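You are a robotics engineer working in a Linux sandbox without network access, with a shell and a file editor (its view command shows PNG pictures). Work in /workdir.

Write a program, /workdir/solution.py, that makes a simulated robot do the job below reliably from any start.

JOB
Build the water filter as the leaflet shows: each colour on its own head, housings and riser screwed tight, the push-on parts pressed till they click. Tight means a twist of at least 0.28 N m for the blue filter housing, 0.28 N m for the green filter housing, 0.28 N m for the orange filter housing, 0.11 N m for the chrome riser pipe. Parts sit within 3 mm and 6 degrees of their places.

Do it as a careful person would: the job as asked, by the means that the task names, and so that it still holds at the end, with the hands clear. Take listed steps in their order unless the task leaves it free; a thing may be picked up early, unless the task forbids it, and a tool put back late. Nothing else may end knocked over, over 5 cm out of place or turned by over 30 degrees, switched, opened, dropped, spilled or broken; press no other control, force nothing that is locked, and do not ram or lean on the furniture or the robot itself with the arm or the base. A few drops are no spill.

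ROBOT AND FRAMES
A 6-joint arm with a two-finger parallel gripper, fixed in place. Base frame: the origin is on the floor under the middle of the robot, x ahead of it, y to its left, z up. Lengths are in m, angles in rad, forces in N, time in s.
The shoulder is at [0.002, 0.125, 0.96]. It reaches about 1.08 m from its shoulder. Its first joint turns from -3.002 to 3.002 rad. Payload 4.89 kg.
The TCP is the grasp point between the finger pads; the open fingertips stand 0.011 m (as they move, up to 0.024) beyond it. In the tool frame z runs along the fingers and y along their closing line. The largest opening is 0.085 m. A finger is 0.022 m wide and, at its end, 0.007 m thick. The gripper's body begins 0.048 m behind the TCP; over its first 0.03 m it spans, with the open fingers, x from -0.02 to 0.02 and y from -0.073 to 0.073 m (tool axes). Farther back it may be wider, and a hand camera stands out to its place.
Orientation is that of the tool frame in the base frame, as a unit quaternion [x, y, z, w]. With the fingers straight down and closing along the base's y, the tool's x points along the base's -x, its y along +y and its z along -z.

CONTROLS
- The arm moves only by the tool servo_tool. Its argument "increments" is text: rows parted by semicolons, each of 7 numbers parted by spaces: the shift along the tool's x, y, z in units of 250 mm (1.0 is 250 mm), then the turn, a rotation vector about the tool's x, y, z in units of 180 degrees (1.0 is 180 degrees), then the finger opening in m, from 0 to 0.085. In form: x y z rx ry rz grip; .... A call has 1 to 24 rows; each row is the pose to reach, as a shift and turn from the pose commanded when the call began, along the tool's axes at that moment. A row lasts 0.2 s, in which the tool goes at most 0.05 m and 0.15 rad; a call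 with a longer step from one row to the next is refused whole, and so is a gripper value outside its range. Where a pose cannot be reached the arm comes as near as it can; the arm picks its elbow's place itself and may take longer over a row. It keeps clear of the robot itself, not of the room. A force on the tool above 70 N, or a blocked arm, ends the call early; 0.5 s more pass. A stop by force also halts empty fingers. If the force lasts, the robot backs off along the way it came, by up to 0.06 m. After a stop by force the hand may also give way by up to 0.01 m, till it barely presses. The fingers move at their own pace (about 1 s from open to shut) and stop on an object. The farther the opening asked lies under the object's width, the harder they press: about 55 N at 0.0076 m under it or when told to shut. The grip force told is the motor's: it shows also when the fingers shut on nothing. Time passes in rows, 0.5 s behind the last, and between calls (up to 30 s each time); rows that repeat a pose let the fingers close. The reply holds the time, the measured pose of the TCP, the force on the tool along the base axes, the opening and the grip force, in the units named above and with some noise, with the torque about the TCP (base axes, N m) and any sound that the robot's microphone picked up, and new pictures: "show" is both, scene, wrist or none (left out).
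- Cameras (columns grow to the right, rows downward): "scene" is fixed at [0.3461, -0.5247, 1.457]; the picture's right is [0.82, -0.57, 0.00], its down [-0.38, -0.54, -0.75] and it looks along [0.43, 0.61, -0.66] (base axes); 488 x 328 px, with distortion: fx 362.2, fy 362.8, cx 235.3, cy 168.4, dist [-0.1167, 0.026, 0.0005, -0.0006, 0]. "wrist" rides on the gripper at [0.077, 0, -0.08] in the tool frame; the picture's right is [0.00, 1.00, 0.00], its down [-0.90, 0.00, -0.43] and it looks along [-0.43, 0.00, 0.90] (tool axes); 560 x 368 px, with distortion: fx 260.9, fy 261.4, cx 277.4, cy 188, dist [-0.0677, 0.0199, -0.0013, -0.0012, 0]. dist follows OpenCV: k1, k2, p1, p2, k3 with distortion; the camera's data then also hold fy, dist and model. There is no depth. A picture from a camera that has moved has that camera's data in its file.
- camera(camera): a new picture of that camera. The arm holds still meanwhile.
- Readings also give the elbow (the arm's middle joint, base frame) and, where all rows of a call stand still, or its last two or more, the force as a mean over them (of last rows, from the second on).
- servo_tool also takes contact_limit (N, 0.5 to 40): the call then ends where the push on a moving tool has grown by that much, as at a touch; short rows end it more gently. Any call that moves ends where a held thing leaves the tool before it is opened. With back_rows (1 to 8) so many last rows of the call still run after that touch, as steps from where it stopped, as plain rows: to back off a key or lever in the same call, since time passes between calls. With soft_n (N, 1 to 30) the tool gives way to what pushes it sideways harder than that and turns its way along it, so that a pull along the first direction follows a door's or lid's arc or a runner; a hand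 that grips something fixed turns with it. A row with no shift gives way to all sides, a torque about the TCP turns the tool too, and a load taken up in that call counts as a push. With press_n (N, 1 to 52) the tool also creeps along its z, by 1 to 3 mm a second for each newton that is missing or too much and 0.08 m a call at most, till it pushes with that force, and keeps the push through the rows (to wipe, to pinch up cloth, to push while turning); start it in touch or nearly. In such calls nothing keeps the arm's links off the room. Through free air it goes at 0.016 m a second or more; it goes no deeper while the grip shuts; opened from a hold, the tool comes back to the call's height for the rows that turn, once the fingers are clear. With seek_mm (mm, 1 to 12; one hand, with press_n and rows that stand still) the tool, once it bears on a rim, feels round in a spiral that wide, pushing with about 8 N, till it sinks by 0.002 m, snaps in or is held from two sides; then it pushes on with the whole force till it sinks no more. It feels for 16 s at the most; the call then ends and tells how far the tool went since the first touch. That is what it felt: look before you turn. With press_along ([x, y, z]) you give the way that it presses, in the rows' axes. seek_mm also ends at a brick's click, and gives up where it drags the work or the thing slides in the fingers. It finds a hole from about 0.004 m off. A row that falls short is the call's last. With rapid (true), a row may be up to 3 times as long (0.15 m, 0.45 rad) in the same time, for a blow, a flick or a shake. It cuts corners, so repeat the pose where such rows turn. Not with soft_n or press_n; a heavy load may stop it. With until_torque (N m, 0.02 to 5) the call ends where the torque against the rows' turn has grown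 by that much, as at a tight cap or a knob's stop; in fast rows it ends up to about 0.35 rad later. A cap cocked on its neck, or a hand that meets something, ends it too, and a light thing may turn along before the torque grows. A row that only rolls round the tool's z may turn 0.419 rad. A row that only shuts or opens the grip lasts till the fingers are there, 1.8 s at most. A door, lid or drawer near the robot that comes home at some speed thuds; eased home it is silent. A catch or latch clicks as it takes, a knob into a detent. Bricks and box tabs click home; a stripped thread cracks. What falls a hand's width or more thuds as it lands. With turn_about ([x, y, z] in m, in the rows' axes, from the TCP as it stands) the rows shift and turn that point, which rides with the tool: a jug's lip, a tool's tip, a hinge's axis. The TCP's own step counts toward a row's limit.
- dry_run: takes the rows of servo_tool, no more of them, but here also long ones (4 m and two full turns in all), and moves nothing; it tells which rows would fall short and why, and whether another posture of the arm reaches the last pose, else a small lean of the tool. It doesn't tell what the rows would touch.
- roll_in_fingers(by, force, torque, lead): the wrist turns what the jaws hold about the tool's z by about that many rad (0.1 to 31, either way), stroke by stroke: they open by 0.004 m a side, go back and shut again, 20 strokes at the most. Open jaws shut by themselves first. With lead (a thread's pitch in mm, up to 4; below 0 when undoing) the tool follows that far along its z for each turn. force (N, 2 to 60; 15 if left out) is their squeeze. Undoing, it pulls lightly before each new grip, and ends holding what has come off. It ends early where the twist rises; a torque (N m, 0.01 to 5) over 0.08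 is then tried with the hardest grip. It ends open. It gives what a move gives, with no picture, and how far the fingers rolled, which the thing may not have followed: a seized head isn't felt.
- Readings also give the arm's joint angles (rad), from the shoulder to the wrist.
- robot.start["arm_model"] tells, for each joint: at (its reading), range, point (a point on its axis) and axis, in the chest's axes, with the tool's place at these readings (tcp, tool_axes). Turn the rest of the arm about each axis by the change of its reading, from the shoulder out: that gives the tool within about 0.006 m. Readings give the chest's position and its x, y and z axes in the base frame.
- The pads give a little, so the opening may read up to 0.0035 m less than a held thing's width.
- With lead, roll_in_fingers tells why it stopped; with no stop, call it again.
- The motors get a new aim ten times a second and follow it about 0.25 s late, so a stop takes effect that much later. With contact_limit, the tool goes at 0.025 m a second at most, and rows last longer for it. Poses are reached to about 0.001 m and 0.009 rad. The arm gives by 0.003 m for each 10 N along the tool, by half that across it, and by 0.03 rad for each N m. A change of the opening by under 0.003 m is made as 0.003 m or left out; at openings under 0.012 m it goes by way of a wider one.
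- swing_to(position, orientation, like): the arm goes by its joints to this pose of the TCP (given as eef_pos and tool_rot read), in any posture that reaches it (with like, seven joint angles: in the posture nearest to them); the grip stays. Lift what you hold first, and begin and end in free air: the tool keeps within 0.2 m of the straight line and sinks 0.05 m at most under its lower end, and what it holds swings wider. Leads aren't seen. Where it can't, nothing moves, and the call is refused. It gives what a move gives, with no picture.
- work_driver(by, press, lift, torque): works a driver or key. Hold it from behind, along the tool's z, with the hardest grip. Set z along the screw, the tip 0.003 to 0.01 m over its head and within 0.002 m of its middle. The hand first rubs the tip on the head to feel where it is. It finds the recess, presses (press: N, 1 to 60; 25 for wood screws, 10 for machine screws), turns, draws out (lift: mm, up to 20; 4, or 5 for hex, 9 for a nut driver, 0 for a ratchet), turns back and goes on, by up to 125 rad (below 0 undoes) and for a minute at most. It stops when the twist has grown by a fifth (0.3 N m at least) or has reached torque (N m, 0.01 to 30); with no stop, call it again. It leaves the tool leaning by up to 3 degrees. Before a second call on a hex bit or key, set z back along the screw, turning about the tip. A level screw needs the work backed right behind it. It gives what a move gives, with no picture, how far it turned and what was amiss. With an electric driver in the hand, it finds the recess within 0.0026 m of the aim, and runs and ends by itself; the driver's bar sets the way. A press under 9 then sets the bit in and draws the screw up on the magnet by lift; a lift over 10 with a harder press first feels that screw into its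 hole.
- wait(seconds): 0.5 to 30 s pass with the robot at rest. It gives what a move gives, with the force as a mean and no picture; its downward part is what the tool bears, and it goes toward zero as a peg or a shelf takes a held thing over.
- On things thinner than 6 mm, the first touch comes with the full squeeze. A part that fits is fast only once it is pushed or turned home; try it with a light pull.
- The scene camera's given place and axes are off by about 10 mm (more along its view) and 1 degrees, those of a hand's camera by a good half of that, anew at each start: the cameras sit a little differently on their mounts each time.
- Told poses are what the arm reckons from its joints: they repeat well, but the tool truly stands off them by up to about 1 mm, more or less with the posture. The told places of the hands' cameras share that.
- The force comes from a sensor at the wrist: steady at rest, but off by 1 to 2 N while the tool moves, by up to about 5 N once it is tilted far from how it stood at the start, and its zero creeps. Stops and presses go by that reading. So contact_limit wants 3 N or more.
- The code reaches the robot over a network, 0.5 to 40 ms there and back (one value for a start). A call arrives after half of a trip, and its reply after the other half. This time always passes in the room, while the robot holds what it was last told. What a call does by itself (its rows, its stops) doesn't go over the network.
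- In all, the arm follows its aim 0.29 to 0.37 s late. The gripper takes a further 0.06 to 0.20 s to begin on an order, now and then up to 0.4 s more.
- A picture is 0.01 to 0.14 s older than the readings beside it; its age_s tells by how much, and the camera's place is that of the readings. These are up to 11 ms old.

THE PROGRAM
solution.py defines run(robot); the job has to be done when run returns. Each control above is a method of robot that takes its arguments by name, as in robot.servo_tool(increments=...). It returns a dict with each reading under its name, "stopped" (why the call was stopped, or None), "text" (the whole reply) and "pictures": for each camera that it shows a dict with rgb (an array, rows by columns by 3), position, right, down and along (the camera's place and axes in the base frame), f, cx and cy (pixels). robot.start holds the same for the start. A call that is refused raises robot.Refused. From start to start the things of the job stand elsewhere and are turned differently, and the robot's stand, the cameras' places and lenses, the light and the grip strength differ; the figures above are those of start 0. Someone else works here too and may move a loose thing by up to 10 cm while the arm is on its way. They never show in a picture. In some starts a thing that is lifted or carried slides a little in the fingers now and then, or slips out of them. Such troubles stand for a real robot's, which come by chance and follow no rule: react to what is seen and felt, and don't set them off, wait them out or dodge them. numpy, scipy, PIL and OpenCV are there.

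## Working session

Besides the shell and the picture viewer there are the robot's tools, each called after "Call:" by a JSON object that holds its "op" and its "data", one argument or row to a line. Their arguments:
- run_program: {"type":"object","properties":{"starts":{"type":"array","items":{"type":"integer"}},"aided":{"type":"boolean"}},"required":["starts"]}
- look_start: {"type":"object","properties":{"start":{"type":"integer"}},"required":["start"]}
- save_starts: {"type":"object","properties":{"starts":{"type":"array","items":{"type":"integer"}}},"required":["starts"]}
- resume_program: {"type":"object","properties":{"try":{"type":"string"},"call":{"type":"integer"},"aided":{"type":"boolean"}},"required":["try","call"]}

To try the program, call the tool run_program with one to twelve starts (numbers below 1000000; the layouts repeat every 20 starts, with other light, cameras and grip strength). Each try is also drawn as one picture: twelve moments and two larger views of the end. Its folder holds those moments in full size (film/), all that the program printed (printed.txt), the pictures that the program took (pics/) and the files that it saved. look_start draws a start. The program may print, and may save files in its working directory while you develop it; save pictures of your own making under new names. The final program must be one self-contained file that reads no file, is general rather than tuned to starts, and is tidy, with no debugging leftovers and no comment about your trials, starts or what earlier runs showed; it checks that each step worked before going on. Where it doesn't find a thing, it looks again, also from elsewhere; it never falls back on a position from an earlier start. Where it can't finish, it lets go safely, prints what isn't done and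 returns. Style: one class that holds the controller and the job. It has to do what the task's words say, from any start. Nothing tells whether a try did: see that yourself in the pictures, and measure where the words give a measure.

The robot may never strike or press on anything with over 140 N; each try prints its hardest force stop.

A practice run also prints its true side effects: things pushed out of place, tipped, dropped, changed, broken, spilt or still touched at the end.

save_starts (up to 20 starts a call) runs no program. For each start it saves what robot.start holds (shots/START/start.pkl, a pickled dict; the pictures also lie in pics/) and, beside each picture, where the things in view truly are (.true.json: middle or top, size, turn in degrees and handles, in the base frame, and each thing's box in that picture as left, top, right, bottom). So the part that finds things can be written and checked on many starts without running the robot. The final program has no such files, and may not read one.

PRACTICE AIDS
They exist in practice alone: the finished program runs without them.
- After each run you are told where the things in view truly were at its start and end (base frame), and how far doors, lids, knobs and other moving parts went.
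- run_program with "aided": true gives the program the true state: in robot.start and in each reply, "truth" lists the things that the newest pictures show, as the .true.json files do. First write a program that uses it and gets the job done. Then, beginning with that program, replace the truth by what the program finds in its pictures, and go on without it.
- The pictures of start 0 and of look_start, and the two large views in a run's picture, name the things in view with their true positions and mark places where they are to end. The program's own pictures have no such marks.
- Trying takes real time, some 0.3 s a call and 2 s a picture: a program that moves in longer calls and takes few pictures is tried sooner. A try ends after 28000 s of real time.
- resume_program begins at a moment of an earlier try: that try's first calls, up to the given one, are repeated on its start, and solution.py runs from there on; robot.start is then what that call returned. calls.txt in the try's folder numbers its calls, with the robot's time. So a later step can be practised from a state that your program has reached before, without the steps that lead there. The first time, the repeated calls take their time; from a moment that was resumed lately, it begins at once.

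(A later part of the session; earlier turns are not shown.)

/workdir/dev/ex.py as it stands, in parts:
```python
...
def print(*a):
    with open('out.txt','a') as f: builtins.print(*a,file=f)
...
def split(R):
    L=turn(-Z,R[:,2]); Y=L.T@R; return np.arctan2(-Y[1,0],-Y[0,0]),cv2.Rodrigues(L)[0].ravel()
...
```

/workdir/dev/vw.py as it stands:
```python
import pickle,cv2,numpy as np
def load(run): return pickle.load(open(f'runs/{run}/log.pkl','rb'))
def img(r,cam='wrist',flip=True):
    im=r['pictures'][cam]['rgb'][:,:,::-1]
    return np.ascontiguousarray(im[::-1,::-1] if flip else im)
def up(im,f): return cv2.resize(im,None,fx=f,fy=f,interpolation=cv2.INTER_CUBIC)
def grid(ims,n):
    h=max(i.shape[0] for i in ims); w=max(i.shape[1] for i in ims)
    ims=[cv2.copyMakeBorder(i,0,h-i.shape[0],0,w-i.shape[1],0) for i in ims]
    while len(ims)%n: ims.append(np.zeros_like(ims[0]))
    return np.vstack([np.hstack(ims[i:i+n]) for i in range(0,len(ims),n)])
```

```bash
cd /workdir; cat src/f_plan.py; cat src/g_job.py
```

```text
    # ------------------------------------------------------------------------------- planning
    def crowding(self, world, T, way, rise, on_floor, limit):
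        """A cost for how tight it is to come to and leave the tool's pose T; inf if it passes the limit."""
        shut, wide, back = hand_balls(round(way.width, 4)), hand_balls(way.opening), T @ pose(-way.standoff * Z)
        least = max(5 - np.sqrt(2 * max(limit, 0)), -1) * MM
        room = np.inf
        for P, balls in ((T, wide), (T, shut), *((T @ pose(-s * way.standoff * Z), wide) for s in (0.3, 0.65, 1)),
                         (shifted(back, 0.04 * Z), wide), (shifted(T, 0.02 * Z), shut)):
            floor, other = self.gaps(world, moved(P, balls))
            room = min(room, other, np.inf if on_floor else floor + MM)
            if floor < 0.1 * MM or room < least:
                return np.inf
        for P in (shifted(T, rise * Z), back, T):
            arm = self.arm_balls(P)
            room = -np.inf if arm is None else min(room, min(self.gaps(world, arm)) - 0.01)
            if room < least:
                return np.inf
        return max(5 - room / MM, 0) ** 2 / 2

    @staticmethod
    def spares(name, way):
        """Whether the hand touches the part nowhere but with its pads."""
        sweep = [moved(way.tool, hand_balls(round(way.width + 4 * MM, 4)))]
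        sweep += [moved(way.tool @ pose(-back * Z), hand_balls(way.opening)) for back in (0, 0.012, 0.025)]
        balls = np.vstack(sweep)
        return name == "ring" or (solid_distance(KINDS[name].bulk, balls[:, :3]) - balls[:, 3]).min() > 0.8 * MM

    def best_placing(self, world, name, way, goals, on_floor, limit):
        """The cost and the tool's pose of the best way to bring a grasped part to one of the goals."""
        turns = [0.0] if name in ARMED else np.arange(12) * np.pi / 6 - azimuth(way.tool[:3, 1])
        tools = [goal @ pose(R=rot(turn * Z)) @ way.tool for goal in goals for turn in turns]
        facing = [0.5 * (1 + T[:3, 0] @ self.base[:3, 1]) for T in tools]
        rise, best = 0.04 + (0 if on_floor else KINDS[name].entry), (np.inf, None)
        for k in np.argsort(facing):
            if facing[k] < limit and tools[k][2, 2] < -0.25:
                cost = facing[k] + self.crowding(world, tools[k], way, rise, on_floor, limit - facing[k])
                if cost < limit:
                    limit, best = cost, (cost, tools[k])
        return best

    def plan(self, part, start, ways, goals=None, on_floor=False, limit=30.0):
        """The cheapest of these grasps that serves both at the start and at one of the goals, or None."""
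        world, placings, best, patience = self.surroundings(part), {}, None, 400
        for way in sorted(ways, key=lambda w: w.cost):
            if way.cost >= limit or patience < 0:
                break
            if way.cost + placings.get(way.family, (0,))[0] >= limit:
                continue
            patience -= best is not None
            cost = way.cost + self.crowding(world, start @ way.tool, way, 0.03, True, limit - way.cost)
            if cost >= limit or not self.spares(part.name, way):
                continue
            if way.family not in placings:
                placings[way.family] = (0.0, start @ way.tool) if goals is None else self.best_placing(
                    world, part.name, way, goals, on_floor, limit - way.cost)
            more, tool = placings[way.family]
            if cost + more < limit:
                limit = cost + more
                best = SimpleNamespace(**vars(way), total=limit, goal=tool @ inv(way.tool), on_floor=on_floor)
        return best

    def grasps(self, part, T):
        floor = self.floor_under(middle_of(part.name, T))
        return list(wall_grasps(T, floor) if part.name == "ring" else body_grasps(part.name, T, floor))

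    def free_spot(self, part):
        """The roomiest place to lay a part down: in a tray, or before the base."""
        spots = [apply(self.base, [x, -0.115, -BASE_HEIGHT]) for x in (-0.08, 0, 0.08)]
        spots += [apply(T, [x, y, TRAY_FLOOR]) for T in self.trays.values()
                  for x in np.linspace(-0.06, 0.06, 7) for y in np.linspace(-0.04, 0.04, 5)]
        world, spots = self.surroundings(part), np.array(spots)
        above = spots + 5 * MM * Z
        room = np.minimum(solid_distance(world.solids, above),
                          box_distance(np.vstack([world.walls, world.floors[1:2]]), above))
        return spots[np.argmax(np.minimum(room, 0.07) - 0.03 * norm(spots - part.pose[:3, 3], axis=1))]

    def plan_move(self, part):
        """The best next move for a loose part: to its seat, onto its foot, or to where it is easier to take."""
        name, ways = part.name, self.grasps(part, part.pose)
        seat = shifted(self.base @ part.seat, KINDS[name].entry * Z * (name == "ring"))
        best = self.plan(part, part.pose, righting(ways), [seat])
        if name == "ring" or (best and best.total < 9):
            return best
        spot, limit = self.free_spot(part) + 0.5 * MM * Z, best.total - 4 if best else 30.0
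        towards = [pose(spot, rot((azimuth(-spot) + turn) * Z)) for turn in (0, 0.8, -0.8, 1.6, -1.6, 2.4, -2.4, 3.1)]
        upright = part.pose[2, 2] > 0.9
        if name not in ("spout", "riser") and not (upright and norm(spot - part.pose[:3, 3]) < 0.02):
            standing = self.plan(part, part.pose, righting(ways), towards if name in ARMED else towards[:1], True, limit)
            best, limit = (standing, standing.total - 4) if standing else (best, limit)
        if upright or limit < 6:
            return best
        rest = max((stance for stance, _ in stances(name)[1:]), key=lambda s: s[2, :3] @ part.pose[2, :3])
        for laid in (T @ rest for T in towards[:5]):
            if self.plan(part, laid, righting(self.grasps(part, laid)), [seat] if name == "spout" else None, limit=6):
                best = self.plan(part, part.pose, ways, [laid], True, limit) or best
                if best and best.on_floor:
                    break
        return best

    # ------------------------------------------------------------------------------- handling
    def take(self, part, way, views):
        """Grips a part, after a last look to see that it is still there."""
        self.grip = way.opening
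        self.travel(part.pose @ way.tool @ pose(-way.standoff * Z))
        view, blockers = self.snap(), self.blockers(part)
        shows = [self.likeness([v], part.name, part.colour, part.pose, blockers) for v in (view, *views)]
        dev("  last look", np.round(shows, 2))  # DEV
        if shows[0] < 0.3 * np.median(shows[1:]) and in_sight(view, middle_of(part.name, part.pose)[None], blockers)[0]:
            raise RuntimeError("it is no longer where it was")
        self.reach(part.pose @ way.tool @ pose(-0.014 * Z))
        zero = self.still_force()
        self.reach(part.pose @ way.tool)
        self.taken_from, self.in_hand = part.pose, inv(self.tool) @ part.pose
        width = self.set_grip(0)
        dev("  grip", width, way.width, np.round(self.reply["force"] - zero, 1))  # DEV
        if not -3.5 * MM < width - way.width < 2.5 * MM:
            raise RuntimeError("the fingers did not close on it as they should")
        self.held, self.way = part, way
        return zero

    def lift(self):
        if self.follow([shifted(self.tool, 0.022 * Z)], contact_limit=12):
            raise RuntimeError("it is caught on something")

    def release(self):
        part, self.held = self.held, None
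        part.pose = self.tool @ self.in_hand
        self.set_grip(self.way.opening)
        self.follow([self.tool @ pose(-self.way.standoff * Z)], step=0.012)

    def lay_down(self, goal):
        self.travel(shifted(goal @ inv(self.in_hand), 0.025 * Z))
        self.follow([shifted(self.tool, -0.028 * Z)], contact_limit=3.5)
        self.release()

    def let_go(self):
        """Frees the hand after a setback: what it holds goes back to where it came from."""
        try:
            if self.held is not None and norm(self.tool @ self.in_hand - self.taken_from) > 0.02:
                self.lift()
                self.lay_down(self.taken_from)
        except RuntimeError as trouble:
            print(f"putting it back failed: {trouble}")
        if self.held is not None:
            self.release()
        elif self.tool[2, 3] < self.table + 0.2:
            self.set_grip(max(self.grip, self.reply["opening"] + 0.008))
            self.follow([self.tool @ pose(-0.03 * Z)], contact_limit=10)

    def check_grasp(self, view):
        """Measures how the held part sits in the fingers, which it may have slid in."""
        part, shape = self.held, KINDS[self.held.name]
        pads = pose((fingertip(self.way.width) - 6 * MM) * Z)
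        tilts = (0.2, 0.1, 0.02) if part.name == "ring" else (0.004, 0.03, 0.004)
        spread = (1.5 * MM, 1.5 * MM, 1.5 * MM, *tilts, 0.05 if part.name in ARMED else 1e-4)
        blockers = self.blockers(*self.parts)

        def model(y):
            return view.tool @ pads @ nudge(y) @ inv(pads) @ self.in_hand @ pose(R=rot(y[6] * Z)), self.correction

        def attempt(shift, pitch):
            x, found = fit([view], model, [shift[0], 0, shift[2], 0, pitch, 0, 0], spread, (8, 5, 3, 2, 1.5),
                           blockers, shape.edges)
            return found * self.likeness([view], part.name, part.colour, model(x)[0]), x

        down = -view.tool[2, :3]
        score, x = attempt(0 * down, 0.0)
        dev("   in hand %.2f" % score, np.round(x * 1000, 1))  # DEV
        for slide, pitch in itertools.product((0, 5 * MM), (0, 0.12, -0.12)):
            score, x = max((score, x), (lambda s, y: (s / 1.3, y))(*attempt(slide * down, pitch)), key=lambda a: a[0])
        if score > 0.05:
            self.in_hand = inv(view.tool) @ model(x)[0]
        dev("   in hand %.2f" % score, np.round(x * 1000, 1), off(self, part, view.tool @ self.in_hand))  # DEV

    def hover(self, goal, height, aside=(0, 0, 0)):
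        """Holds the part this high over its goal on the base, by what the camera sees of both."""
        def target():
            return shifted(self.base @ goal @ inv(self.in_hand), height * Z + aside)

        self.reach(target())
        view = self.snap()
        self.check_grasp(view)
        while not self.check_base([view]):
            self.travel(target())
            view = self.snap()
        self.reach(target())

    def push(self, zero, limit):
        """Presses the held part down, giving way sideways, until it clicks or the push reaches the limit.

        Returns how high it then is above its seat.
        """
        self.clicked = False
        for _ in range(45):
            force = self.bear(zero, 1.3 * MM)
            height = (inv(self.base @ self.held.seat) @ self.tool @ self.in_hand)[2, 3]
            dev("      push %.1f" % (height / MM), np.round(force, 1), "CLICK" * self.clicked)  # DEV
            on_top = height > KINDS[self.held.name].entry - 1.5 * MM
            if self.clicked or force[2] > (min(limit, 22) if on_top else limit):
                break
        self.relax(zero)
        return height

    def press_home(self, zero):
        """Presses a push-on part till it clicks; one that is down without a click has to bear a pull."""
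        height = self.push(zero, 52)
        self.held.fast = self.clicked
        if not self.clicked and height < 2.5 * MM:
            self.held.fast = min(self.bear(zero, -MM)[2] for _ in range(3)) < -3.5
            self.relax(zero)
        return self.held.fast

    def set_on(self, part, goal):
        """Brings the held part onto its peg or thread, feeling round if it doesn't go on at once."""
        entry = KINDS[part.name].entry
        self.travel(shifted(self.base @ goal @ inv(self.in_hand), (entry + 0.04) * Z))
        if not self.check_base([self.snap()]):
            self.travel(shifted(self.base @ goal @ inv(self.in_hand), (entry + 0.04) * Z))
        if part.name == "ring":
            return self.hang_ring(goal)
        if part.name == "housing":
            self.hover(goal, entry + 8 * MM)
            entry = 12 * MM
        for aside in (np.zeros(3), np.zeros(3), *2.5 * MM * circle(6)):
            self.hover(goal, entry + 6 * MM, aside)
            zero = self.still_force()
            self.follow([shifted(self.tool, -7 * MM * Z)], contact_limit=4)
            if self.push(zero, 7) < entry - 2.5 * MM if part.name in THREADS else self.press_home(zero):
                return self.release()
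            self.follow([shifted(self.base @ goal @ inv(self.in_hand), (entry + 6 * MM) * Z)], step=5 * MM)
        raise RuntimeError("it does not go onto its seat")

    def carry(self, part, views):
        """Takes a loose part to its seat, or first lays it down where it is easier to take."""
        way = self.plan_move(part)
        dev("  plan", way and (round(way.total, 1), np.round(way.family, 4), way.on_floor))  # DEV
        if way is None:
            raise RuntimeError("there is no way to grip it")
        part.fast = False
        self.take(part, way, views)
        self.lift()
        if way.on_floor:
            self.lay_down(way.goal)
        else:
            self.set_on(part, pose(part.seat[:3, 3], (inv(self.base) @ way.goal)[:3, :3]))

    def press_in_place(self, part, views):
        """Grips a push-on part that is on its peg, turns it to face the front and presses it home."""
        way = self.plan(part, part.pose, righting(self.grasps(part, part.pose)))
        if way is None:
            raise RuntimeError("there is no way to grip it")
        zero = self.take(part, way, views)
        self.relax(zero)
        if part.name in ARMED:
            self.follow([pose(part.pose[:3, 3], self.base[:3, :3]) @ inv(self.in_hand)], step=MM, turn=0.02,
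                        contact_limit=12)
        if not part.fast and not self.press_home(zero):
            self.lift()
            return self.set_on(part, pose(part.seat[:3, 3], (inv(self.base) @ self.tool @ self.in_hand)[:3, :3]))
        self.release()

    def screw(self, part, views):
        """Grips a part that rests on its thread from straight above and screws it tight."""
        squeeze, twist, lead, bite = THREADS[part.name]
        shape = KINDS[part.name]
        width = shape.holds[0].width
        part.pose = shifted(self.base @ part.seat, (part.pose[2, 3] - (self.base @ part.seat)[2, 3]) * Z)
        ways = [grasp(abs(turn), pose((shape.length - bite + fingertip(width)) * Z, hanging(np.pi / 2 + turn)),
                      width, 10 * MM, bite + 0.025, turn) for turn in np.linspace(-1.5, 1.5, 7)]
        way = self.plan(part, part.pose, ways)
        if way is None:
            raise RuntimeError("there is no way to grip it")
        zero = self.take(part, way, views)
        self.push(zero, 4)
        self.held = None
        for _ in range(5):
            self.reply = self.robot.roll_in_fingers(by=12.0, force=squeeze, torque=twist, lead=lead)
            dev("  roll", self.reply.get("fingers rolled"), self.reply["stopped"], self.reply.get("heard"))  # DEV
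            part.fast = "rose to the torque" in self.reply["text"]
            if part.fast:
                break
        part.pose = self.base @ part.seat
        self.set_grip(max(way.opening, self.reply["opening"]))
        self.follow([shifted(self.tool, way.standoff * Z)], step=0.012)

    # ------------------------------------------------------------------------------ the rings
    def unseat_ring(self, ring):
        """Tips a ring off its post, so that one side of its cord stands free over the post's top."""
        ahead = self.trays.get("fittings", self.base)[:3, 1]
        centre = np.r_[middle_of("ring", ring.pose)[:2], self.table + POST_TOP - 3 * MM]
        tool = pose(centre + (fingertip(0.054) - 7 * MM) * Z, hanging(azimuth(ahead)))
        self.grip = 0.063
        self.travel(shifted(tool, 0.035 * Z))
        if self.likeness([self.snap()], "ring", "black", ring.pose) < 0.25:
            raise RuntimeError("it is no longer where it was")
        self.reach(shifted(tool, 0.015 * Z))
        self.reach(tool)
        self.set_grip(0.050)
        for back, up, pitch in ((0, 3.3 * MM, 0.157), (11 * MM, 3 * MM, 0.244)):
            goal = pose(centre - back * ahead + up * Z, rot(pitch * np.cross(ahead, Z))) @ shifted(tool, -centre)
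            for _ in range(3):
                if not self.follow([goal], step=2 * MM, turn=0.04):
                    break
        self.set_grip(0.064)
        self.follow([shifted(self.tool, 0.04 * Z)])
        ring.pose = pose(centre - 11 * MM * ahead, rot(0.43 * np.cross(ahead, Z))) @ pose(-CORD * Z)

    def hang_ring(self, goal):
        """Lets the pinched ring drop over its head from as low as the inner finger allows."""
        ring, entry = self.held, KINDS["ring"].entry
        self.hover(goal, entry + 0.012)
        tips = apply(inv(self.base @ ring.seat) @ self.tool, hand_balls(0.012)[:, :3])
        lowest = tips[norm(tips[:, :2], axis=1) < 23 * MM, 2].min()
        self.reach(shifted(self.tool, (HEAD_TOP * MM + 0.9 * MM - lowest) * Z))
        self.held = None
        self.set_grip(0.012)
        self.follow([shifted(self.tool, 0.03 * Z)], step=0.012)
        ring.pose = shifted(self.base @ ring.seat, 9 * MM * Z)

    def slide_ring(self, ring):
        """Takes a ring that hangs askew on its head by its flanks, levels it and slides it down."""
        centre, normal, seat = middle_of("ring", ring.pose), ring.pose[:3, 2], self.base @ ring.seat
        ahead = azimuth(self.base[:3, 1])
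        level = hanging(ahead + (wrap(2 * (azimuth(normal) - ahead)) / 2 if tilt(ring.pose) > 0.03 else 0))
        R, tip = rot(swing(Z, normal)) @ level, fingertip(0.054)
        tool = pose(centre - (tip - 2.8 * MM) * R[:, 2], R)
        lowest = apply(tool, hand_balls(0.054)[:, :3])[:, 2].min()
        tool = shifted(tool, max(seat[2, 3] + MM - lowest, 0) * Z)
        self.grip = 0.064
        self.travel(tool @ pose(-0.03 * Z))
        if not self.check_base([self.snap()]):
            ring.pose = self.base @ inv(seat @ inv(ring.seat)) @ ring.pose
            return
        zero = self.still_force()
        self.reach(tool)
        self.set_grip(0.046)
        self.follow([pose([*seat[:2, 3], self.tool[2, 3]], level)], step=2 * MM, turn=0.04)
        for _ in range(25):
            force = self.bear(zero, 1.5 * MM)
            dev("      slide %.1f" % ((self.tool[2, 3] - tip - seat[2, 3]) / MM), np.round(force, 1))  # DEV
            if self.tool[2, 3] - tip - seat[2, 3] < 0.8 * MM and force[2] > 8 or force[2] > 32:
                break
        self.relax(zero)
        self.set_grip(0.064)
        self.follow([shifted(self.tool, 0.035 * Z)], step=0.012)
        ring.pose = seat

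    def on_post(self, ring):
        if "fittings" not in self.trays:
            return tilt(ring.pose) < 0.2 and 0.012 < ring.pose[2, 3] - self.table < 0.025
        centre = apply(inv(self.trays["fittings"]), middle_of("ring", ring.pose))
        top = centre[2] + RING_RADIUS * np.sin(tilt(ring.pose))
        return norm(POSTS[:, :2] - centre[:2], axis=1).min() < 0.012 and top < POST_TOP + 3.5 * MM

    # -------------------------------------------------------------------------------- the job
    def misplacement(self, part):
        """How far a part is beside and above its seat, how it is tilted, and how its arm is turned."""
        T = inv(self.base @ part.seat) @ part.pose
        return (norm(T[:2, 3]), T[2, 3], np.arccos(np.clip(T[2, 2], -1, 1)),
                abs(azimuth(T[:3, 0])) if part.name in ARMED else 0.0)

    def is_home(self, part):
        beside, above, askew, turned = self.misplacement(part)
        dev("  offset", np.round([beside / MM, above / MM, np.degrees(askew), np.degrees(turned)], 1), part.fast)  # DEV
        return ((part.fast or part.name == "ring") and beside < 2.5 * MM and abs(above) < 2.2 * MM
                and askew < np.radians(4) and turned < np.radians(3.5))

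    def advance(self, part, views):
        """Does whatever the part's present state calls for."""
        beside, above, askew, _ = self.misplacement(part)
        if part.name == "ring":
            if beside < 6 * MM and above < 0.015:
                return self.slide_ring(part)
            if self.on_post(part):
                return self.unseat_ring(part)
        elif beside < 4 * MM and above < min(KINDS[part.name].entry, 0.012) and askew < 0.15:
            return self.screw(part, views) if part.name in THREADS else self.press_in_place(part, views)
        return self.carry(part, views)

    def install(self, part):
        """Looks and acts in turn until the part is seen to be home."""
        for _ in range(14):
            try:
                views = self.inspect(part)
                if self.is_home(part):
                    part.done, part.pose = True, self.base @ part.seat
                    return
                self.advance(part, views)
            except RuntimeError as trouble:
                print(f"{part.colour} {part.name}: {trouble}; trying again")
                dev("TROUBLE", trouble, self.reply["text"][-300:])  # DEV
                self.let_go()
        raise RuntimeError(f"the {part.colour} {part.name} could not be fitted")

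    def withdraw(self):
        self.let_go()
        self.grip = 0.085
        self.travel(pose(self.base[:3, 3] - 0.2 * self.base[:3, 1] + 0.3 * Z, hanging(azimuth(self.base[:3, 1]))))

    def build(self):
        try:
            if self.base is None:  # DEV
              self.find_base()
              self.survey()
            for part in self.parts:
                if part.done: continue  # DEV
                mark(self, part)  # DEV
                self.install(part)
        except (RuntimeError, LookupError) as trouble:
            print(f"stopping: {trouble}")
        if self.base is not None:
            self.withdraw()
        undone = [f"{p.colour} {p.name}" for p in self.parts if not p.done]
        print("not done: " + ", ".join(undone) if undone else "the filter is built")


def run(robot):
    FilterBuilder(robot).build()
```

```bash
cd /workdir; awk '$1>=995' runs/026_start3/out.txt | grep -v "push \|slide " | cut -c1-200 | head -80; cat dev/rp.py
```

```text
opening: 0.0357
finger_force: 0.1
joint angles: [-0.412, 0.754, 0.0, 1.415, 2.171, 1.569, 0.112]
elbow: [0.3301, -0.1099, 1.27]
joints allow a turn about the tool's z of: [2.793, -3.142]
chest position: [-0.0002, -0.0001, 0.96]
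chest axes: [[1.0, 0.0, 0.0], [0.0, 1.0, 0.0], [0.0, 0.0, 1.0]]
finger_force: 56.1
joint angles: [0.007, 1.232, 0.0, 0.401, 1.066, 0.881, 0.789]
elbow: [0.4609, 0.0101, 1.1011]
joints allow a turn about the tool's z of: [2.269, -3.84]
chest position: [-0.0001, -0.0001, 0.9601]
chest axes: [[1.0, 0.0, 0.0001], [0.0, 1.0, 0.0001], [-0.0001, -0.0001, 1.0]]
 995 2051    base [ 0.1  0.1  0.2 -0.2] found 0.64 tint 0.91 51
 995 2051   seen riser [0.3, 0.3] at [821  75 827] tilt 0 ERR [-1.8 -0.9 -0.2] true tilt 0 yaw -71.0
 995 2051   offset [ 0.3 -0.1  0.   0. ] True
 995 2051 ===== 9 blue housing
1001 2064   seen housing [0.49, 0.49, 0.03, 0.02, 0.02, 0.01, 0.01, 0.02, 0.01, 0.02] at [794 550 793] tilt 0 ERR [-0.6 -0.4 -0.5] true tilt 0 yaw -80.0
1001 2065   offset [251.6 -29.3   0.3   0. ] False
1001 2067   plan (np.float64(1.3), array([  0.0536, -15.    ,   0.097 ,   0.    ,   0.017 ,   0.012 ,   0.    ]), False)
1003 2074   last look [0.86 0.88 0.91 0.91]
1013 2086   grip 0.0528 0.0536 [ 0.2 -0.3  0.3]
1016 2095    base [ 0.2 -0.2 -0.3  0.5] found 0.64 tint 1.00 24
1018 2099    in hand 0.44 [-0.3  0.1  0.  -0.3  2.6  0.1 -0. ]
1018 2099    in hand 0.44 [-0.3  0.1  0.  -0.3  2.6  0.1 -0. ] at [827 300 920] tilt 0 ERR [-0.9 -1.1 -0.1] true tilt 0 yaw -76.0
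1018 2099    base [-0.2 -0.2  0.   1.6] found 0.65 tint 1.00 24
1024 2113    in hand 0.34 [ 0.2  0.2  0.1  1.2  0.6 -0.3  0. ]
1024 2113    in hand 0.34 [ 0.2  0.2  0.1  1.2  0.6 -0.3  0. ] at [826 300 840] tilt 0 ERR [-1.6 -0.4 -0.3] true tilt 0 yaw -76.0
1024 2113    base [-0.2 -0.  -0.2 -1.1] found 0.59 tint 1.00 24
1046 2162    base [0.1 0.1 0.1 1.9] found 0.66 tint 0.95 64
1046 2162   seen housing [0.41, 0.42] 
1049 2168    base [ 0.3  0.1  0.1 -1.7] found 0.56 tint 1.00 24
1073 2200 tray fittings [0.55, 0.32]
1073 2201 tray housings [0.39]
1089 2231   found housing blue 0.01 at [858 685 791] tilt 0 ERR [ 29.8 383.7 -36.7] true tilt 0 yaw -76.0
1089 2232   found housing green 0.37 at [808 471 793] tilt 0 ERR [-0.9 -1.6 -0.3] true tilt 0 yaw -80.0
1089 2233   found housing orange 0.10 at [781 627 784] tilt 0 ERR [-1.3 -1.1 -8.6] true tilt 0 yaw -80.0
1089 2234   found cap red 0.61 at [ 727 -130  744] tilt 0 ERR [-1.4 -0.9 -0. ] true tilt 0 yaw 11.0
1089 2234   found cap red 0.57 at [ 843 -144  743] tilt 0 ERR [-1.4 -1.1 -0.5] true tilt 0 yaw -110.0
1089 2234   found cap red 0.56 at [758 -50 743] tilt 0 ERR [-1.7 -0.5 -0.6] true tilt 0 yaw 66.0
1089 2236   found spout chrome 0.21 at [799 -93 746] tilt 95 ERR [-2.1  0.6 -2.9] true tilt 90 yaw 175.0
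1095 2251   found housing blue 0.00 at [861 319 786] tilt 91 ERR [ 32.8  17.8 -42. ] true tilt 0 yaw -76.0
1098 2255    base [-0.3  0.   0.2 -1.4] found 0.57 tint 0.99 24
1134 2299 tray fittings [0.5, 0.3]
1134 2300 tray housings [0.32]
1150 2327   found housing blue 0.01 at [909 755 758] tilt 92 ERR [ 81.3 453.5 -70.2] true tilt 0 yaw -76.0
1150 2328   found housing green 0.36 at [808 472 793] tilt 0 ERR [-1.  -1.5 -0.4] true tilt 0 yaw -80.0
1150 2330   found housing orange 0.06 at [780 625 786] tilt 0 ERR [-2.1 -2.7 -6.6] true tilt 0 yaw -80.0
1150 2330   found cap red 0.59 at [ 727 -130  744] tilt 0 ERR [-1.3 -1.   0.2] true tilt 0 yaw 11.0
1150 2330   found cap red 0.57 at [758 -51 744] tilt 0 ERR [-1.7 -0.7 -0.4] true tilt 0 yaw 66.0
1150 2330   found cap red 0.56 at [ 842 -144  744] tilt 0 ERR [-1.6 -1.1 -0.1] true tilt 0 yaw -110.0
1150 2333   found spout chrome 0.27 at [800 -94 747] tilt 91 ERR [-1.1  0.1 -2.4] true tilt 90 yaw 175.0
1156 2348   found housing blue 0.00 
1156 2348   found housing orange 0.00 
1159 2352    base [0.3 0.1 0.2 1.3] found 0.56 tint 1.00 24
1195 2402 tray fittings [0.41, 0.24]
1195 2402 tray housings [0.39]
1211 2430   found housing blue 0.01 at [862 695 793] tilt 1 ERR [ 34.3 394.4 -34.7] true tilt 0 yaw -76.0
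1211 2431   found housing green 0.37 at [808 472 793] tilt 0 ERR [-1.1 -1.5 -0.2] true tilt 0 yaw -80.0
1211 2432   found housing orange 0.27 at [781 628 793] tilt 0 ERR [-1.  -0.5 -0.3] true tilt 0 yaw -80.0
1211 2433   found cap red 0.56 at [758 -51 744] tilt 0 ERR [-1.8 -0.6 -0.4] true tilt 0 yaw 66.0
1211 2433   found cap red 0.56 at [ 727 -130  744] tilt 0 ERR [-1.4 -0.9  0.2] true tilt 0 yaw 11.0
1211 2433   found cap red 0.54 at [ 842 -144  744] tilt 0 ERR [-1.6 -1.2 -0.2] true tilt 0 yaw -110.0
1211 2435   found spout chrome 0.26 at [800 -94 748] tilt 91 ERR [-1.4 -0.2 -0.9] true tilt 90 yaw 175.0
1217 2448   found housing blue 0.00 
1218 2451 end
"""replay of logged runs"""
import sys,pickle,cv2,numpy as np,glob,importlib.util
sys.path.insert(0,'/workdir/dev')
np.set_printoptions(suppress=True,linewidth=200,precision=4)
from vw import grid,up
def module(parts=None):
    import types
    m=types.ModuleType('sol'); src=''.join(open(f).read() for f in sorted(glob.glob('/workdir/src/*.py'))); open('/workdir/dev/_all.py','w').write(src); m.dev=lambda *a:print(*a); m.off=lambda *a:''; m.mark=lambda *a:None; exec(compile(src,'/workdir/dev/_all.py','exec'),m.__dict__); return m
def fat(r):
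    r=dict(r)
    if r.get('pictures'): r['pictures']={k:{**v,'rgb':cv2.imdecode(v['rgb'],1)} for k,v in r['pictures'].items()}
    return r
class Replay:
    class Refused(Exception): pass
    def __init__(s,run):
        s.log=pickle.load(open(glob.glob(f'/workdir/runs/{run}/log.pkl')[0],'rb')); s.start=fat(s.log[0][2]); s.i=0
    def __getattr__(s,name):
        def call(**kw):
            s.i+=1; n,k,r=s.log[s.i]
            assert n==name,(s.i,n,name)
            return fat(r)
        return call
def bgr(v): return np.ascontiguousarray(np.uint8(v.image)[::-1,::-1,::-1])
def survey(S,s):
    import types
    d=pickle.load(open(f'/workdir/dev/sv/{s}.pkl','rb')); b=S.FilterBuilder(types.SimpleNamespace(start=fat(d['start']))); b.base=d['base']; b.correction=d['corr']; b.table=b.base[2,3]-.032; b.white=d.get('white',b.white); V=[]
    for r in d['replies']: b.reply=r; V.append(b.make_view(fat(r)))
    return b,V,d['truth']
```

```bash
cd /workdir; ls runs/026_start3 | head -30; tail -3 runs/026_start3/calls.txt | cut -c1-200; python - <<'E'
import pickle,collections,numpy as np
L=pickle.load(open('runs/026_start3/log.pkl','rb'))
c=collections.Counter(); t=collections.Counter(); last=0
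for n,k,r in L[1:]:
    key=n
    if n=='servo_tool':
        rows=k['increments'].split(';'); key+=' %s %s'%('short' if len(rows)<=3 else 'long','contact' if 'contact_limit' in k else '')
    c[key]+=1
    if 'clock' in r: t[key]+=r['clock']-last; last=r['clock']
for k in c: print(k,c[k],round(t[k]))
print(last)
print(L[1040][2]['text'])
print([k for k in L[1040][2]])
E
grep "=====" runs/026_start3/out.txt
```

```text
calls.txt
film
film.png
log.pkl
out.txt
pics
printed.txt
solution.py
state0_65.pkl
state1_137.pkl
state2_196.pkl
state3_317.pkl
state4_404.pkl
state5_486.pkl
state6_803.pkl
state7_860.pkl
state8_924.pkl
state9_995.pkl
1216 1965.1 s servo_tool
1217 1965.2 s camera
1218 1969.0 s servo_tool
servo_tool short  573 682
servo_tool long  271 1008
camera 260 0
servo_tool short contact 112 190
roll_in_fingers 2 89
1969.0
clock: 1657.0
eef_pos: [0.8135, 0.2985, 0.9135]
tool_rot: [-0.029, 0.991, 0.005, 0.13]
force: [0.0, 0.8, -0.8]
moment: [-0.09, -0.05, -0.05]
opening: 0.0655
finger_force: 0.0
joint angles: [0.223, 0.728, 0.0, 1.251, 2.238, 1.609, 0.159]
elbow: [0.3339, 0.0689, 1.277]
joints allow a turn about the tool's z of: [2.793, -3.142]
chest position: [-0.0, 0.0001, 0.9599]
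chest axes: [[1.0, 0.0, 0.0], [0.0, 1.0, 0.0], [0.0, 0.0, 1.0]]
['stopped', 'text', 'clock', 'eef_pos', 'tool_rot', 'force', 'moment', 'opening', 'finger_force', 'joint angles', 'elbow', "joints allow a turn about the tool's z of", 'chest position', 'chest axes', 'truth', 'pictures']
  65   89 ===== 0 black knob
 137  187 ===== 1 grey elbow
 196  287 ===== 2 black ring
 317  542 ===== 3 black ring
 404  711 ===== 4 black ring
 486  876 ===== 5 blue cartridge
 803 1552 ===== 6 green cartridge
 860 1668 ===== 7 orange cartridge
 924 1806 ===== 8 chrome riser
 995 2051 ===== 9 blue housing
```

```bash
cd /workdir; awk '$1<=330 && $1>=0' runs/026_start3/out.txt | grep -v "found \(h\|c\|r\|s\|k\|e\)\|^[a-z]" | cut -c1-150 | sed -n 1,150p
```

```text
  22   29 cal 27 0.9987228512763977 [ 0.8177  0.2071  0.7619 -1.5127  0.0004 -0.0018 -0.0021 -0.0025  0.0044 -0.0003]
  25   32    base [-0.1  0.2 -0.1 -0. ] found 0.62 tint 1.00 24
  49   56 tray fittings [0.53, 0.31]
  49   57 tray housings [0.34]
  65   89 ===== 0 black knob
  71  103   seen knob [0.52, 0.52, 0.23, 0.2, 0.17, 0.17, 0.14, 0.23] at [ 770 -162  746] tilt 0
  71  103   offset [333.8 -27.3   0.1   0. ] False
  71  103   plan (np.float64(0.4), array([0.0236, 0.    , 0.013 , 0.    , 0.0098, 0.012 , 0.    ]), False)
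  73  107   last look [0.   0.89 0.89 0.89]
  73  107 TROUBLE it is no longer where it was , -0.01]
  81  116   seen knob [0.0, 0.48, 0.02, 0.01, 0.16, 0.16, 0.14, 0.13, 0.14, 0.16] at [ 729 -173  746] tilt 0
  81  116   offset [348.2 -26.4   0.1   0. ] False
  81  116   plan (np.float64(0.5), array([0.0236, 0.    , 0.013 , 0.    , 0.006 , 0.012 , 0.    ]), False)
  83  119   last look [0.85 0.61 0.86 0.84]
  93  129   grip 0.0234 0.023600000000000003 [-0.3 -0.4 -0.6]
  96  134    base [-0.4 -0.   0.1  0.6] found 0.52 tint 1.00 24
 101  140    in hand 0.56 [ -1.7   0.3   1.5  -0.1 -15.8   0.   -0. ]
 101  140    in hand 0.56 [ -1.7   0.3   1.5  -0.1 -15.8   0.   -0. ] at [781 172 789] tilt 1
 101  140    base [-0.  -0.1  0.2 -0.3] found 0.56 tint 1.00 22
 108  148       push 10.1 [ 0.1  0.7 -0.1] 
 109  149       push 8.3 [ 0.   0.3 -0. ] 
 110  150       push 7.2 [-0.1  0.5 -0.3] 
 111  151       push 6.3 [1.5 0.7 0.6] 
 112  152       push 5.2 [2.5 0.6 1.7] 
 113  153       push 4.9 [ 3.6 -0.2  3.4] 
 114  155       push 1.8 [ 0.8 -0.3 -0.5] 
 115  156       push 0.8 [ 0.7  0.3 -0.3] 
 116  157       push -0.8 [ 0.4  0.  -0.2] 
 117  158       push -1.3 [-0.1  0.2  1.5] 
 118  160       push -1.2 [ 0.8 -0.8  3.7] 
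 119  161       push -1.2 [-0.8  0.   6.3] 
 120  162       push -1.3 [ 0.  -0.7  7.8] 
 121  163       push -1.3 [ 0.3  1.1 11.4] 
 122  165       push -1.3 [-1.1 -0.6 13.7] 
 123  166       push -1.4 [-0.9  0.7 15.1] 
 124  167       push -1.5 [-1.4  0.9 17.3] 
 125  169     ['heard: snap']
 125  169       push -2.3 [-4.  -1.4 19.4] CLICK
 137  187    base [ 0.1  0.2 -0.3 -0.7] found 0.50 tint 0.97 64
 137  187   seen knob [0.54, 0.54] at [779 172 771] tilt 1
 137  187   offset [ 0.5 -1.9  1.4  0. ] True
 137  187 ===== 1 grey elbow
 143  196   seen elbow [0.43, 0.43, 0.09, 0.25, 0.06, 0.07, 0.09, 0.1, 0.06, 0.07] at [ 833 -181  750] tilt 0 ERR [-1.3 -1.1 -0.7] true tilt 0 yaw -84
 143  196   offset [522.6 -26.6   0.    2.6] False
 143  196   plan (np.float64(0.6), array([0.019 , 0.    , 0.02  , 0.    , 0.006 , 0.012 , 2.8798]), False)
 145  200   last look [0.92 0.85 0.91 0.94]
 150  206   grip 0.0185 0.019 [ 0.4 -0.2  0.2]
 153  214    base [ 0.8 -0.3 -0.  -2.6] found 0.57 tint 1.00 22
 158  223    in hand 0.17 [  0.7   0.1   0.2   0.1  10.6   0.3 -52.1]
 158  223    in hand 0.17 [  0.7   0.1   0.2   0.1  10.6   0.3 -52.1] at [769 338 793] tilt 1 ERR [-1.2 -0.  -0.7] true tilt 0 yaw -90.0
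 158  223    base [-0.1  0.3  0.2  2.6] found 0.48 tint 1.00 14
 165  233       push 8.2 [ 0.3 -0.1 -0.1] 
 166  235       push 7.1 [0.1 0.5 0.2] 
 167  236       push 6.4 [-0.2  1.5  0.8] 
 168  238       push 4.5 [-0.6  1.3  0. ] 
 169  240       push 3.5 [-0.1  0.6  0.3] 
 170  242       push 1.7 [-0.4  0.9  0.7] 
 171  244       push 0.6 [-0.3  0.8 -0.1] 
 172  245       push 0.2 [-0.5  0.7  3. ] 
 173  247       push 0.1 [-0.7  0.7  4.6] 
 174  249       push 0.1 [-1.3  0.7  6.6] 
 175  251       push 0.2 [-2.5  0.1 10.6] 
 176  252       push 0.2 [-0.9 -0.4 12. ] 
 177  254       push 0.2 [-1.6  1.2 13.7] 
 178  256       push 0.2 [-2.4 -0.8 17.3] 
 179  258       push 0.1 [-1.6  0.5 18.9] 
 180  260       push 0.1 [-1.9  0.3 20.7] 
 181  262       push 0.1 [-2.5  0.1 22.3] 
 182  264       push 0.0 [-2.  -0.3 25.5] 
 183  266       push -0.1 [-2.  -1.3 27.5] 
 184  267     ['heard: snap']
 184  267       push -1.2 [-1.8 -1.6 28.1] CLICK
 196  286    base [-0.3 -0.5 -0.  -1.8] found 0.51 tint 0.96 56
 196  287   seen elbow [0.17, 0.17] at [768 338 776] tilt 0 ERR [-0.5 -0.4 -0.9] true tilt 0 yaw -87.0
 196  287   offset [ 0.1 -0.8  0.2  0.2] True
 196  287 ===== 2 black ring
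 202  295   seen ring [0.99, 0.99] at [ 674 -121  750] tilt 1 ERR [-1.3 -0.8 -0.3] true tilt 0 yaw -84.0
 202  295   offset [448.  -14.2   0.8   0. ] False
 217  327   seen ring [0.96, 0.96] at [ 663 -121  749] tilt 23 ERR [-1.8  0.  -0.7] true tilt 25 yaw -84.0
 217  328   offset [451.7 -14.5  23.    0. ] False
 217  328   plan (np.float64(6.7), array([ 1.5072, -1.    ,  0.    ]), False)
 220  334   last look [0.96 0.99 0.99 0.99]
 230  346   grip 0.0063 0.0055 [0.1 0.  0.6]
 233  361    base [-0.1  0.1  0.2  1. ] found 0.45 tint 1.00 16
 238  372    in hand 0.96 [ 0.4  0.6 -0.9 -8.  -9.9 -1.8  0. ]
 238  373    in hand 0.96 [ 0.4  0.6 -0.9 -8.  -9.9 -1.8  0. ] at [828 300 799] tilt 1 ERR [-1.3  0.1  0.2] true tilt 0 yaw -172.0
 238  373    base [-0.2 -0.   0.2 -0.3] found 0.45 tint 1.00 16
 254  406    base [-0.1 -0.1 -0.8  2.9] found 0.47 tint 0.98 48
 254  407   seen ring [0.98, 0.98, 0.98, 0.98, 0.98] at [828 301 774] tilt 8 ERR [-1.2 -1.   0.8] true tilt 9 yaw -173.0
 254  407   offset [0.6 9.9 8.5 0. ] False
 257  414    base [ 0.2  0.3  0.2 -3.5] found 0.53 tint 0.80 20
 263  428       slide 11.3 [1.5 2.  6.5]
 264  430       slide 11.2 [1.9 1.8 8.2]
 265  433       slide 11.1 [ 0.9  2.  12.1]
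 266  435       slide 11.0 [ 0.3  1.7 15. ]
 267  437       slide 11.0 [-2.4 -0.9 17.8]
 268  440       slide 10.9 [-1.   1.3 20. ]
 269  442       slide 10.8 [-1.4 -1.4 23.3]
 270  445       slide 10.7 [-0.1  0.1 24.6]
 271  447       slide 10.1 [-0.8  0.2 25.5]
 272  450       slide 9.2 [-1.1  0.3 27. ]
 273  452       slide 8.2 [-1.9 -0.  28.6]
 274  455       slide 6.5 [-0.7  0.5 27.5]
 275  457       slide 6.2 [-0.8  0.3 29.9]
 276  460       slide 4.5 [ 1.6  0.1 29.9]
 277  463       slide 4.2 [ 1.7 -0.1 32.1]
 289  486    base [ 0.1 -1.1 -0.3  7.9] found 0.42 tint 0.98 46
 289  487   seen ring [0.97, 0.97, 0.97, 0.96, 0.96] at [826 300 769] tilt 10 ERR [-1.6 -1.1  0.3] true tilt 10 yaw -171.0
 289  487   offset [0.2 5.4 9.8 0. ] False
 291  491    base [-0.1 -0.1  0.2  1.4] found 0.51 tint 1.00 16
 299  506       slide 5.6 [-1.1  0.6  5.9]
 300  509       slide 5.6 [-2.1  0.4  7.6]
 301  511       slide 4.9 [-1.2  0.6 10.6]
 302  513       slide 3.5 [ 0.2 -0.  10.7]
 303  515       slide 2.1 [ 0.2  0.3 10.7]
 304  517       slide 0.8 [ 0.7 -0.2 11.1]
 305  520       slide 0.7 [-2.4  0.8 14. ]
 317  542    base [ 0.1  0.2 -0.5 -1.6] found 0.48 tint 0.98 48
 317  542   seen ring [0.95, 0.95, 0.94, 0.91, 0.89] at [827 300 766] tilt 4 ERR [-1.4 -0.8 -0.1] true tilt 1 yaw -171.0
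 317  542   offset [0.3 2.  3.7 0. ] False
 317  542 ===== 3 black ring
 323  552   seen ring [0.99, 0.99] at [666 -45 750] tilt 1 ERR [-1.6 -0.2  0.4] true tilt 0 yaw -84.0
 323  552   offset [310.2 -13.5   0.7   0. ] False
```

```bash
cd /workdir; for d in runs/024_start* runs/025_start* runs/026*; do echo $d $(stat -c '%y' $d/solution.py | cut -c12-19) $(stat -c '%y' $d/log.pkl | cut -c12-19) $(stat -c '%y' $d/film.png | cut -c12-19) $(tail -1 $d/calls.txt | cut -c1-30); done; nproc; ps aux --sort=-%cpu | head -5 | cut -c1-200
```

```text
runs/024_start10 11:18:13 11:18:55 00:00:00 45 47.4 s camera
runs/024_start11 11:17:40 11:18:28 00:00:00 45 49.3 s camera
runs/024_start12 11:18:14 11:18:56 00:00:00 45 47.6 s camera
runs/024_start13 11:17:40 11:18:24 00:00:00 45 47.0 s camera
runs/024_start2 11:17:40 11:18:27 00:00:00 45 50.0 s camera
runs/024_start3 11:18:14 11:18:57 00:00:00 45 49.0 s camera
runs/024_start4 11:17:58 11:18:42 00:00:00 45 46.7 s camera
runs/024_start5 11:17:58 11:18:42 00:00:00 45 45.7 s camera
runs/024_start6 11:17:40 11:18:25 00:00:00 45 46.6 s camera
runs/024_start7 11:17:58 11:18:43 00:00:00 45 47.7 s camera
runs/024_start8 11:17:56 11:18:41 00:00:00 45 47.3 s camera
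runs/024_start9 11:18:15 11:19:20 00:00:00 71 64.7 s camera
runs/025_start14 11:19:41 11:20:23 00:00:00 45 46.3 s camera
runs/025_start15 11:19:57 11:21:02 00:00:00 71 63.5 s camera
runs/025_start16 11:19:57 11:20:41 00:00:00 45 48.6 s camera
runs/025_start17 11:19:41 11:20:25 00:00:00 45 49.2 s camera
runs/025_start18 11:19:41 11:20:25 00:00:00 45 48.8 s camera
runs/025_start19 11:19:41 11:20:22 00:00:00 45 45.1 s camera
runs/026_start3 12:29:59 13:10:51 00:00:00 1218 1969.0 s servo_tool
2
USER       PID %CPU %MEM    VSZ   RSS TTY      STAT START   TIME COMMAND
agent     5174  4.1  0.0   5984  3276 ?        S    13:22   0:00 bash /dev/fd/3
root         1  0.2  0.3  65428 13416 ?        S<Ll 07:39   0:46 /process_api --firecracker-init --addr 0.0.0.0:2024 --max-ws-buffer-size 32768 --block-local-connections --log-vsock-port 5002 --contro
root      3454  0.2  0.0      0     0 ?        I    10:52   0:18 [kdamond.0]
```

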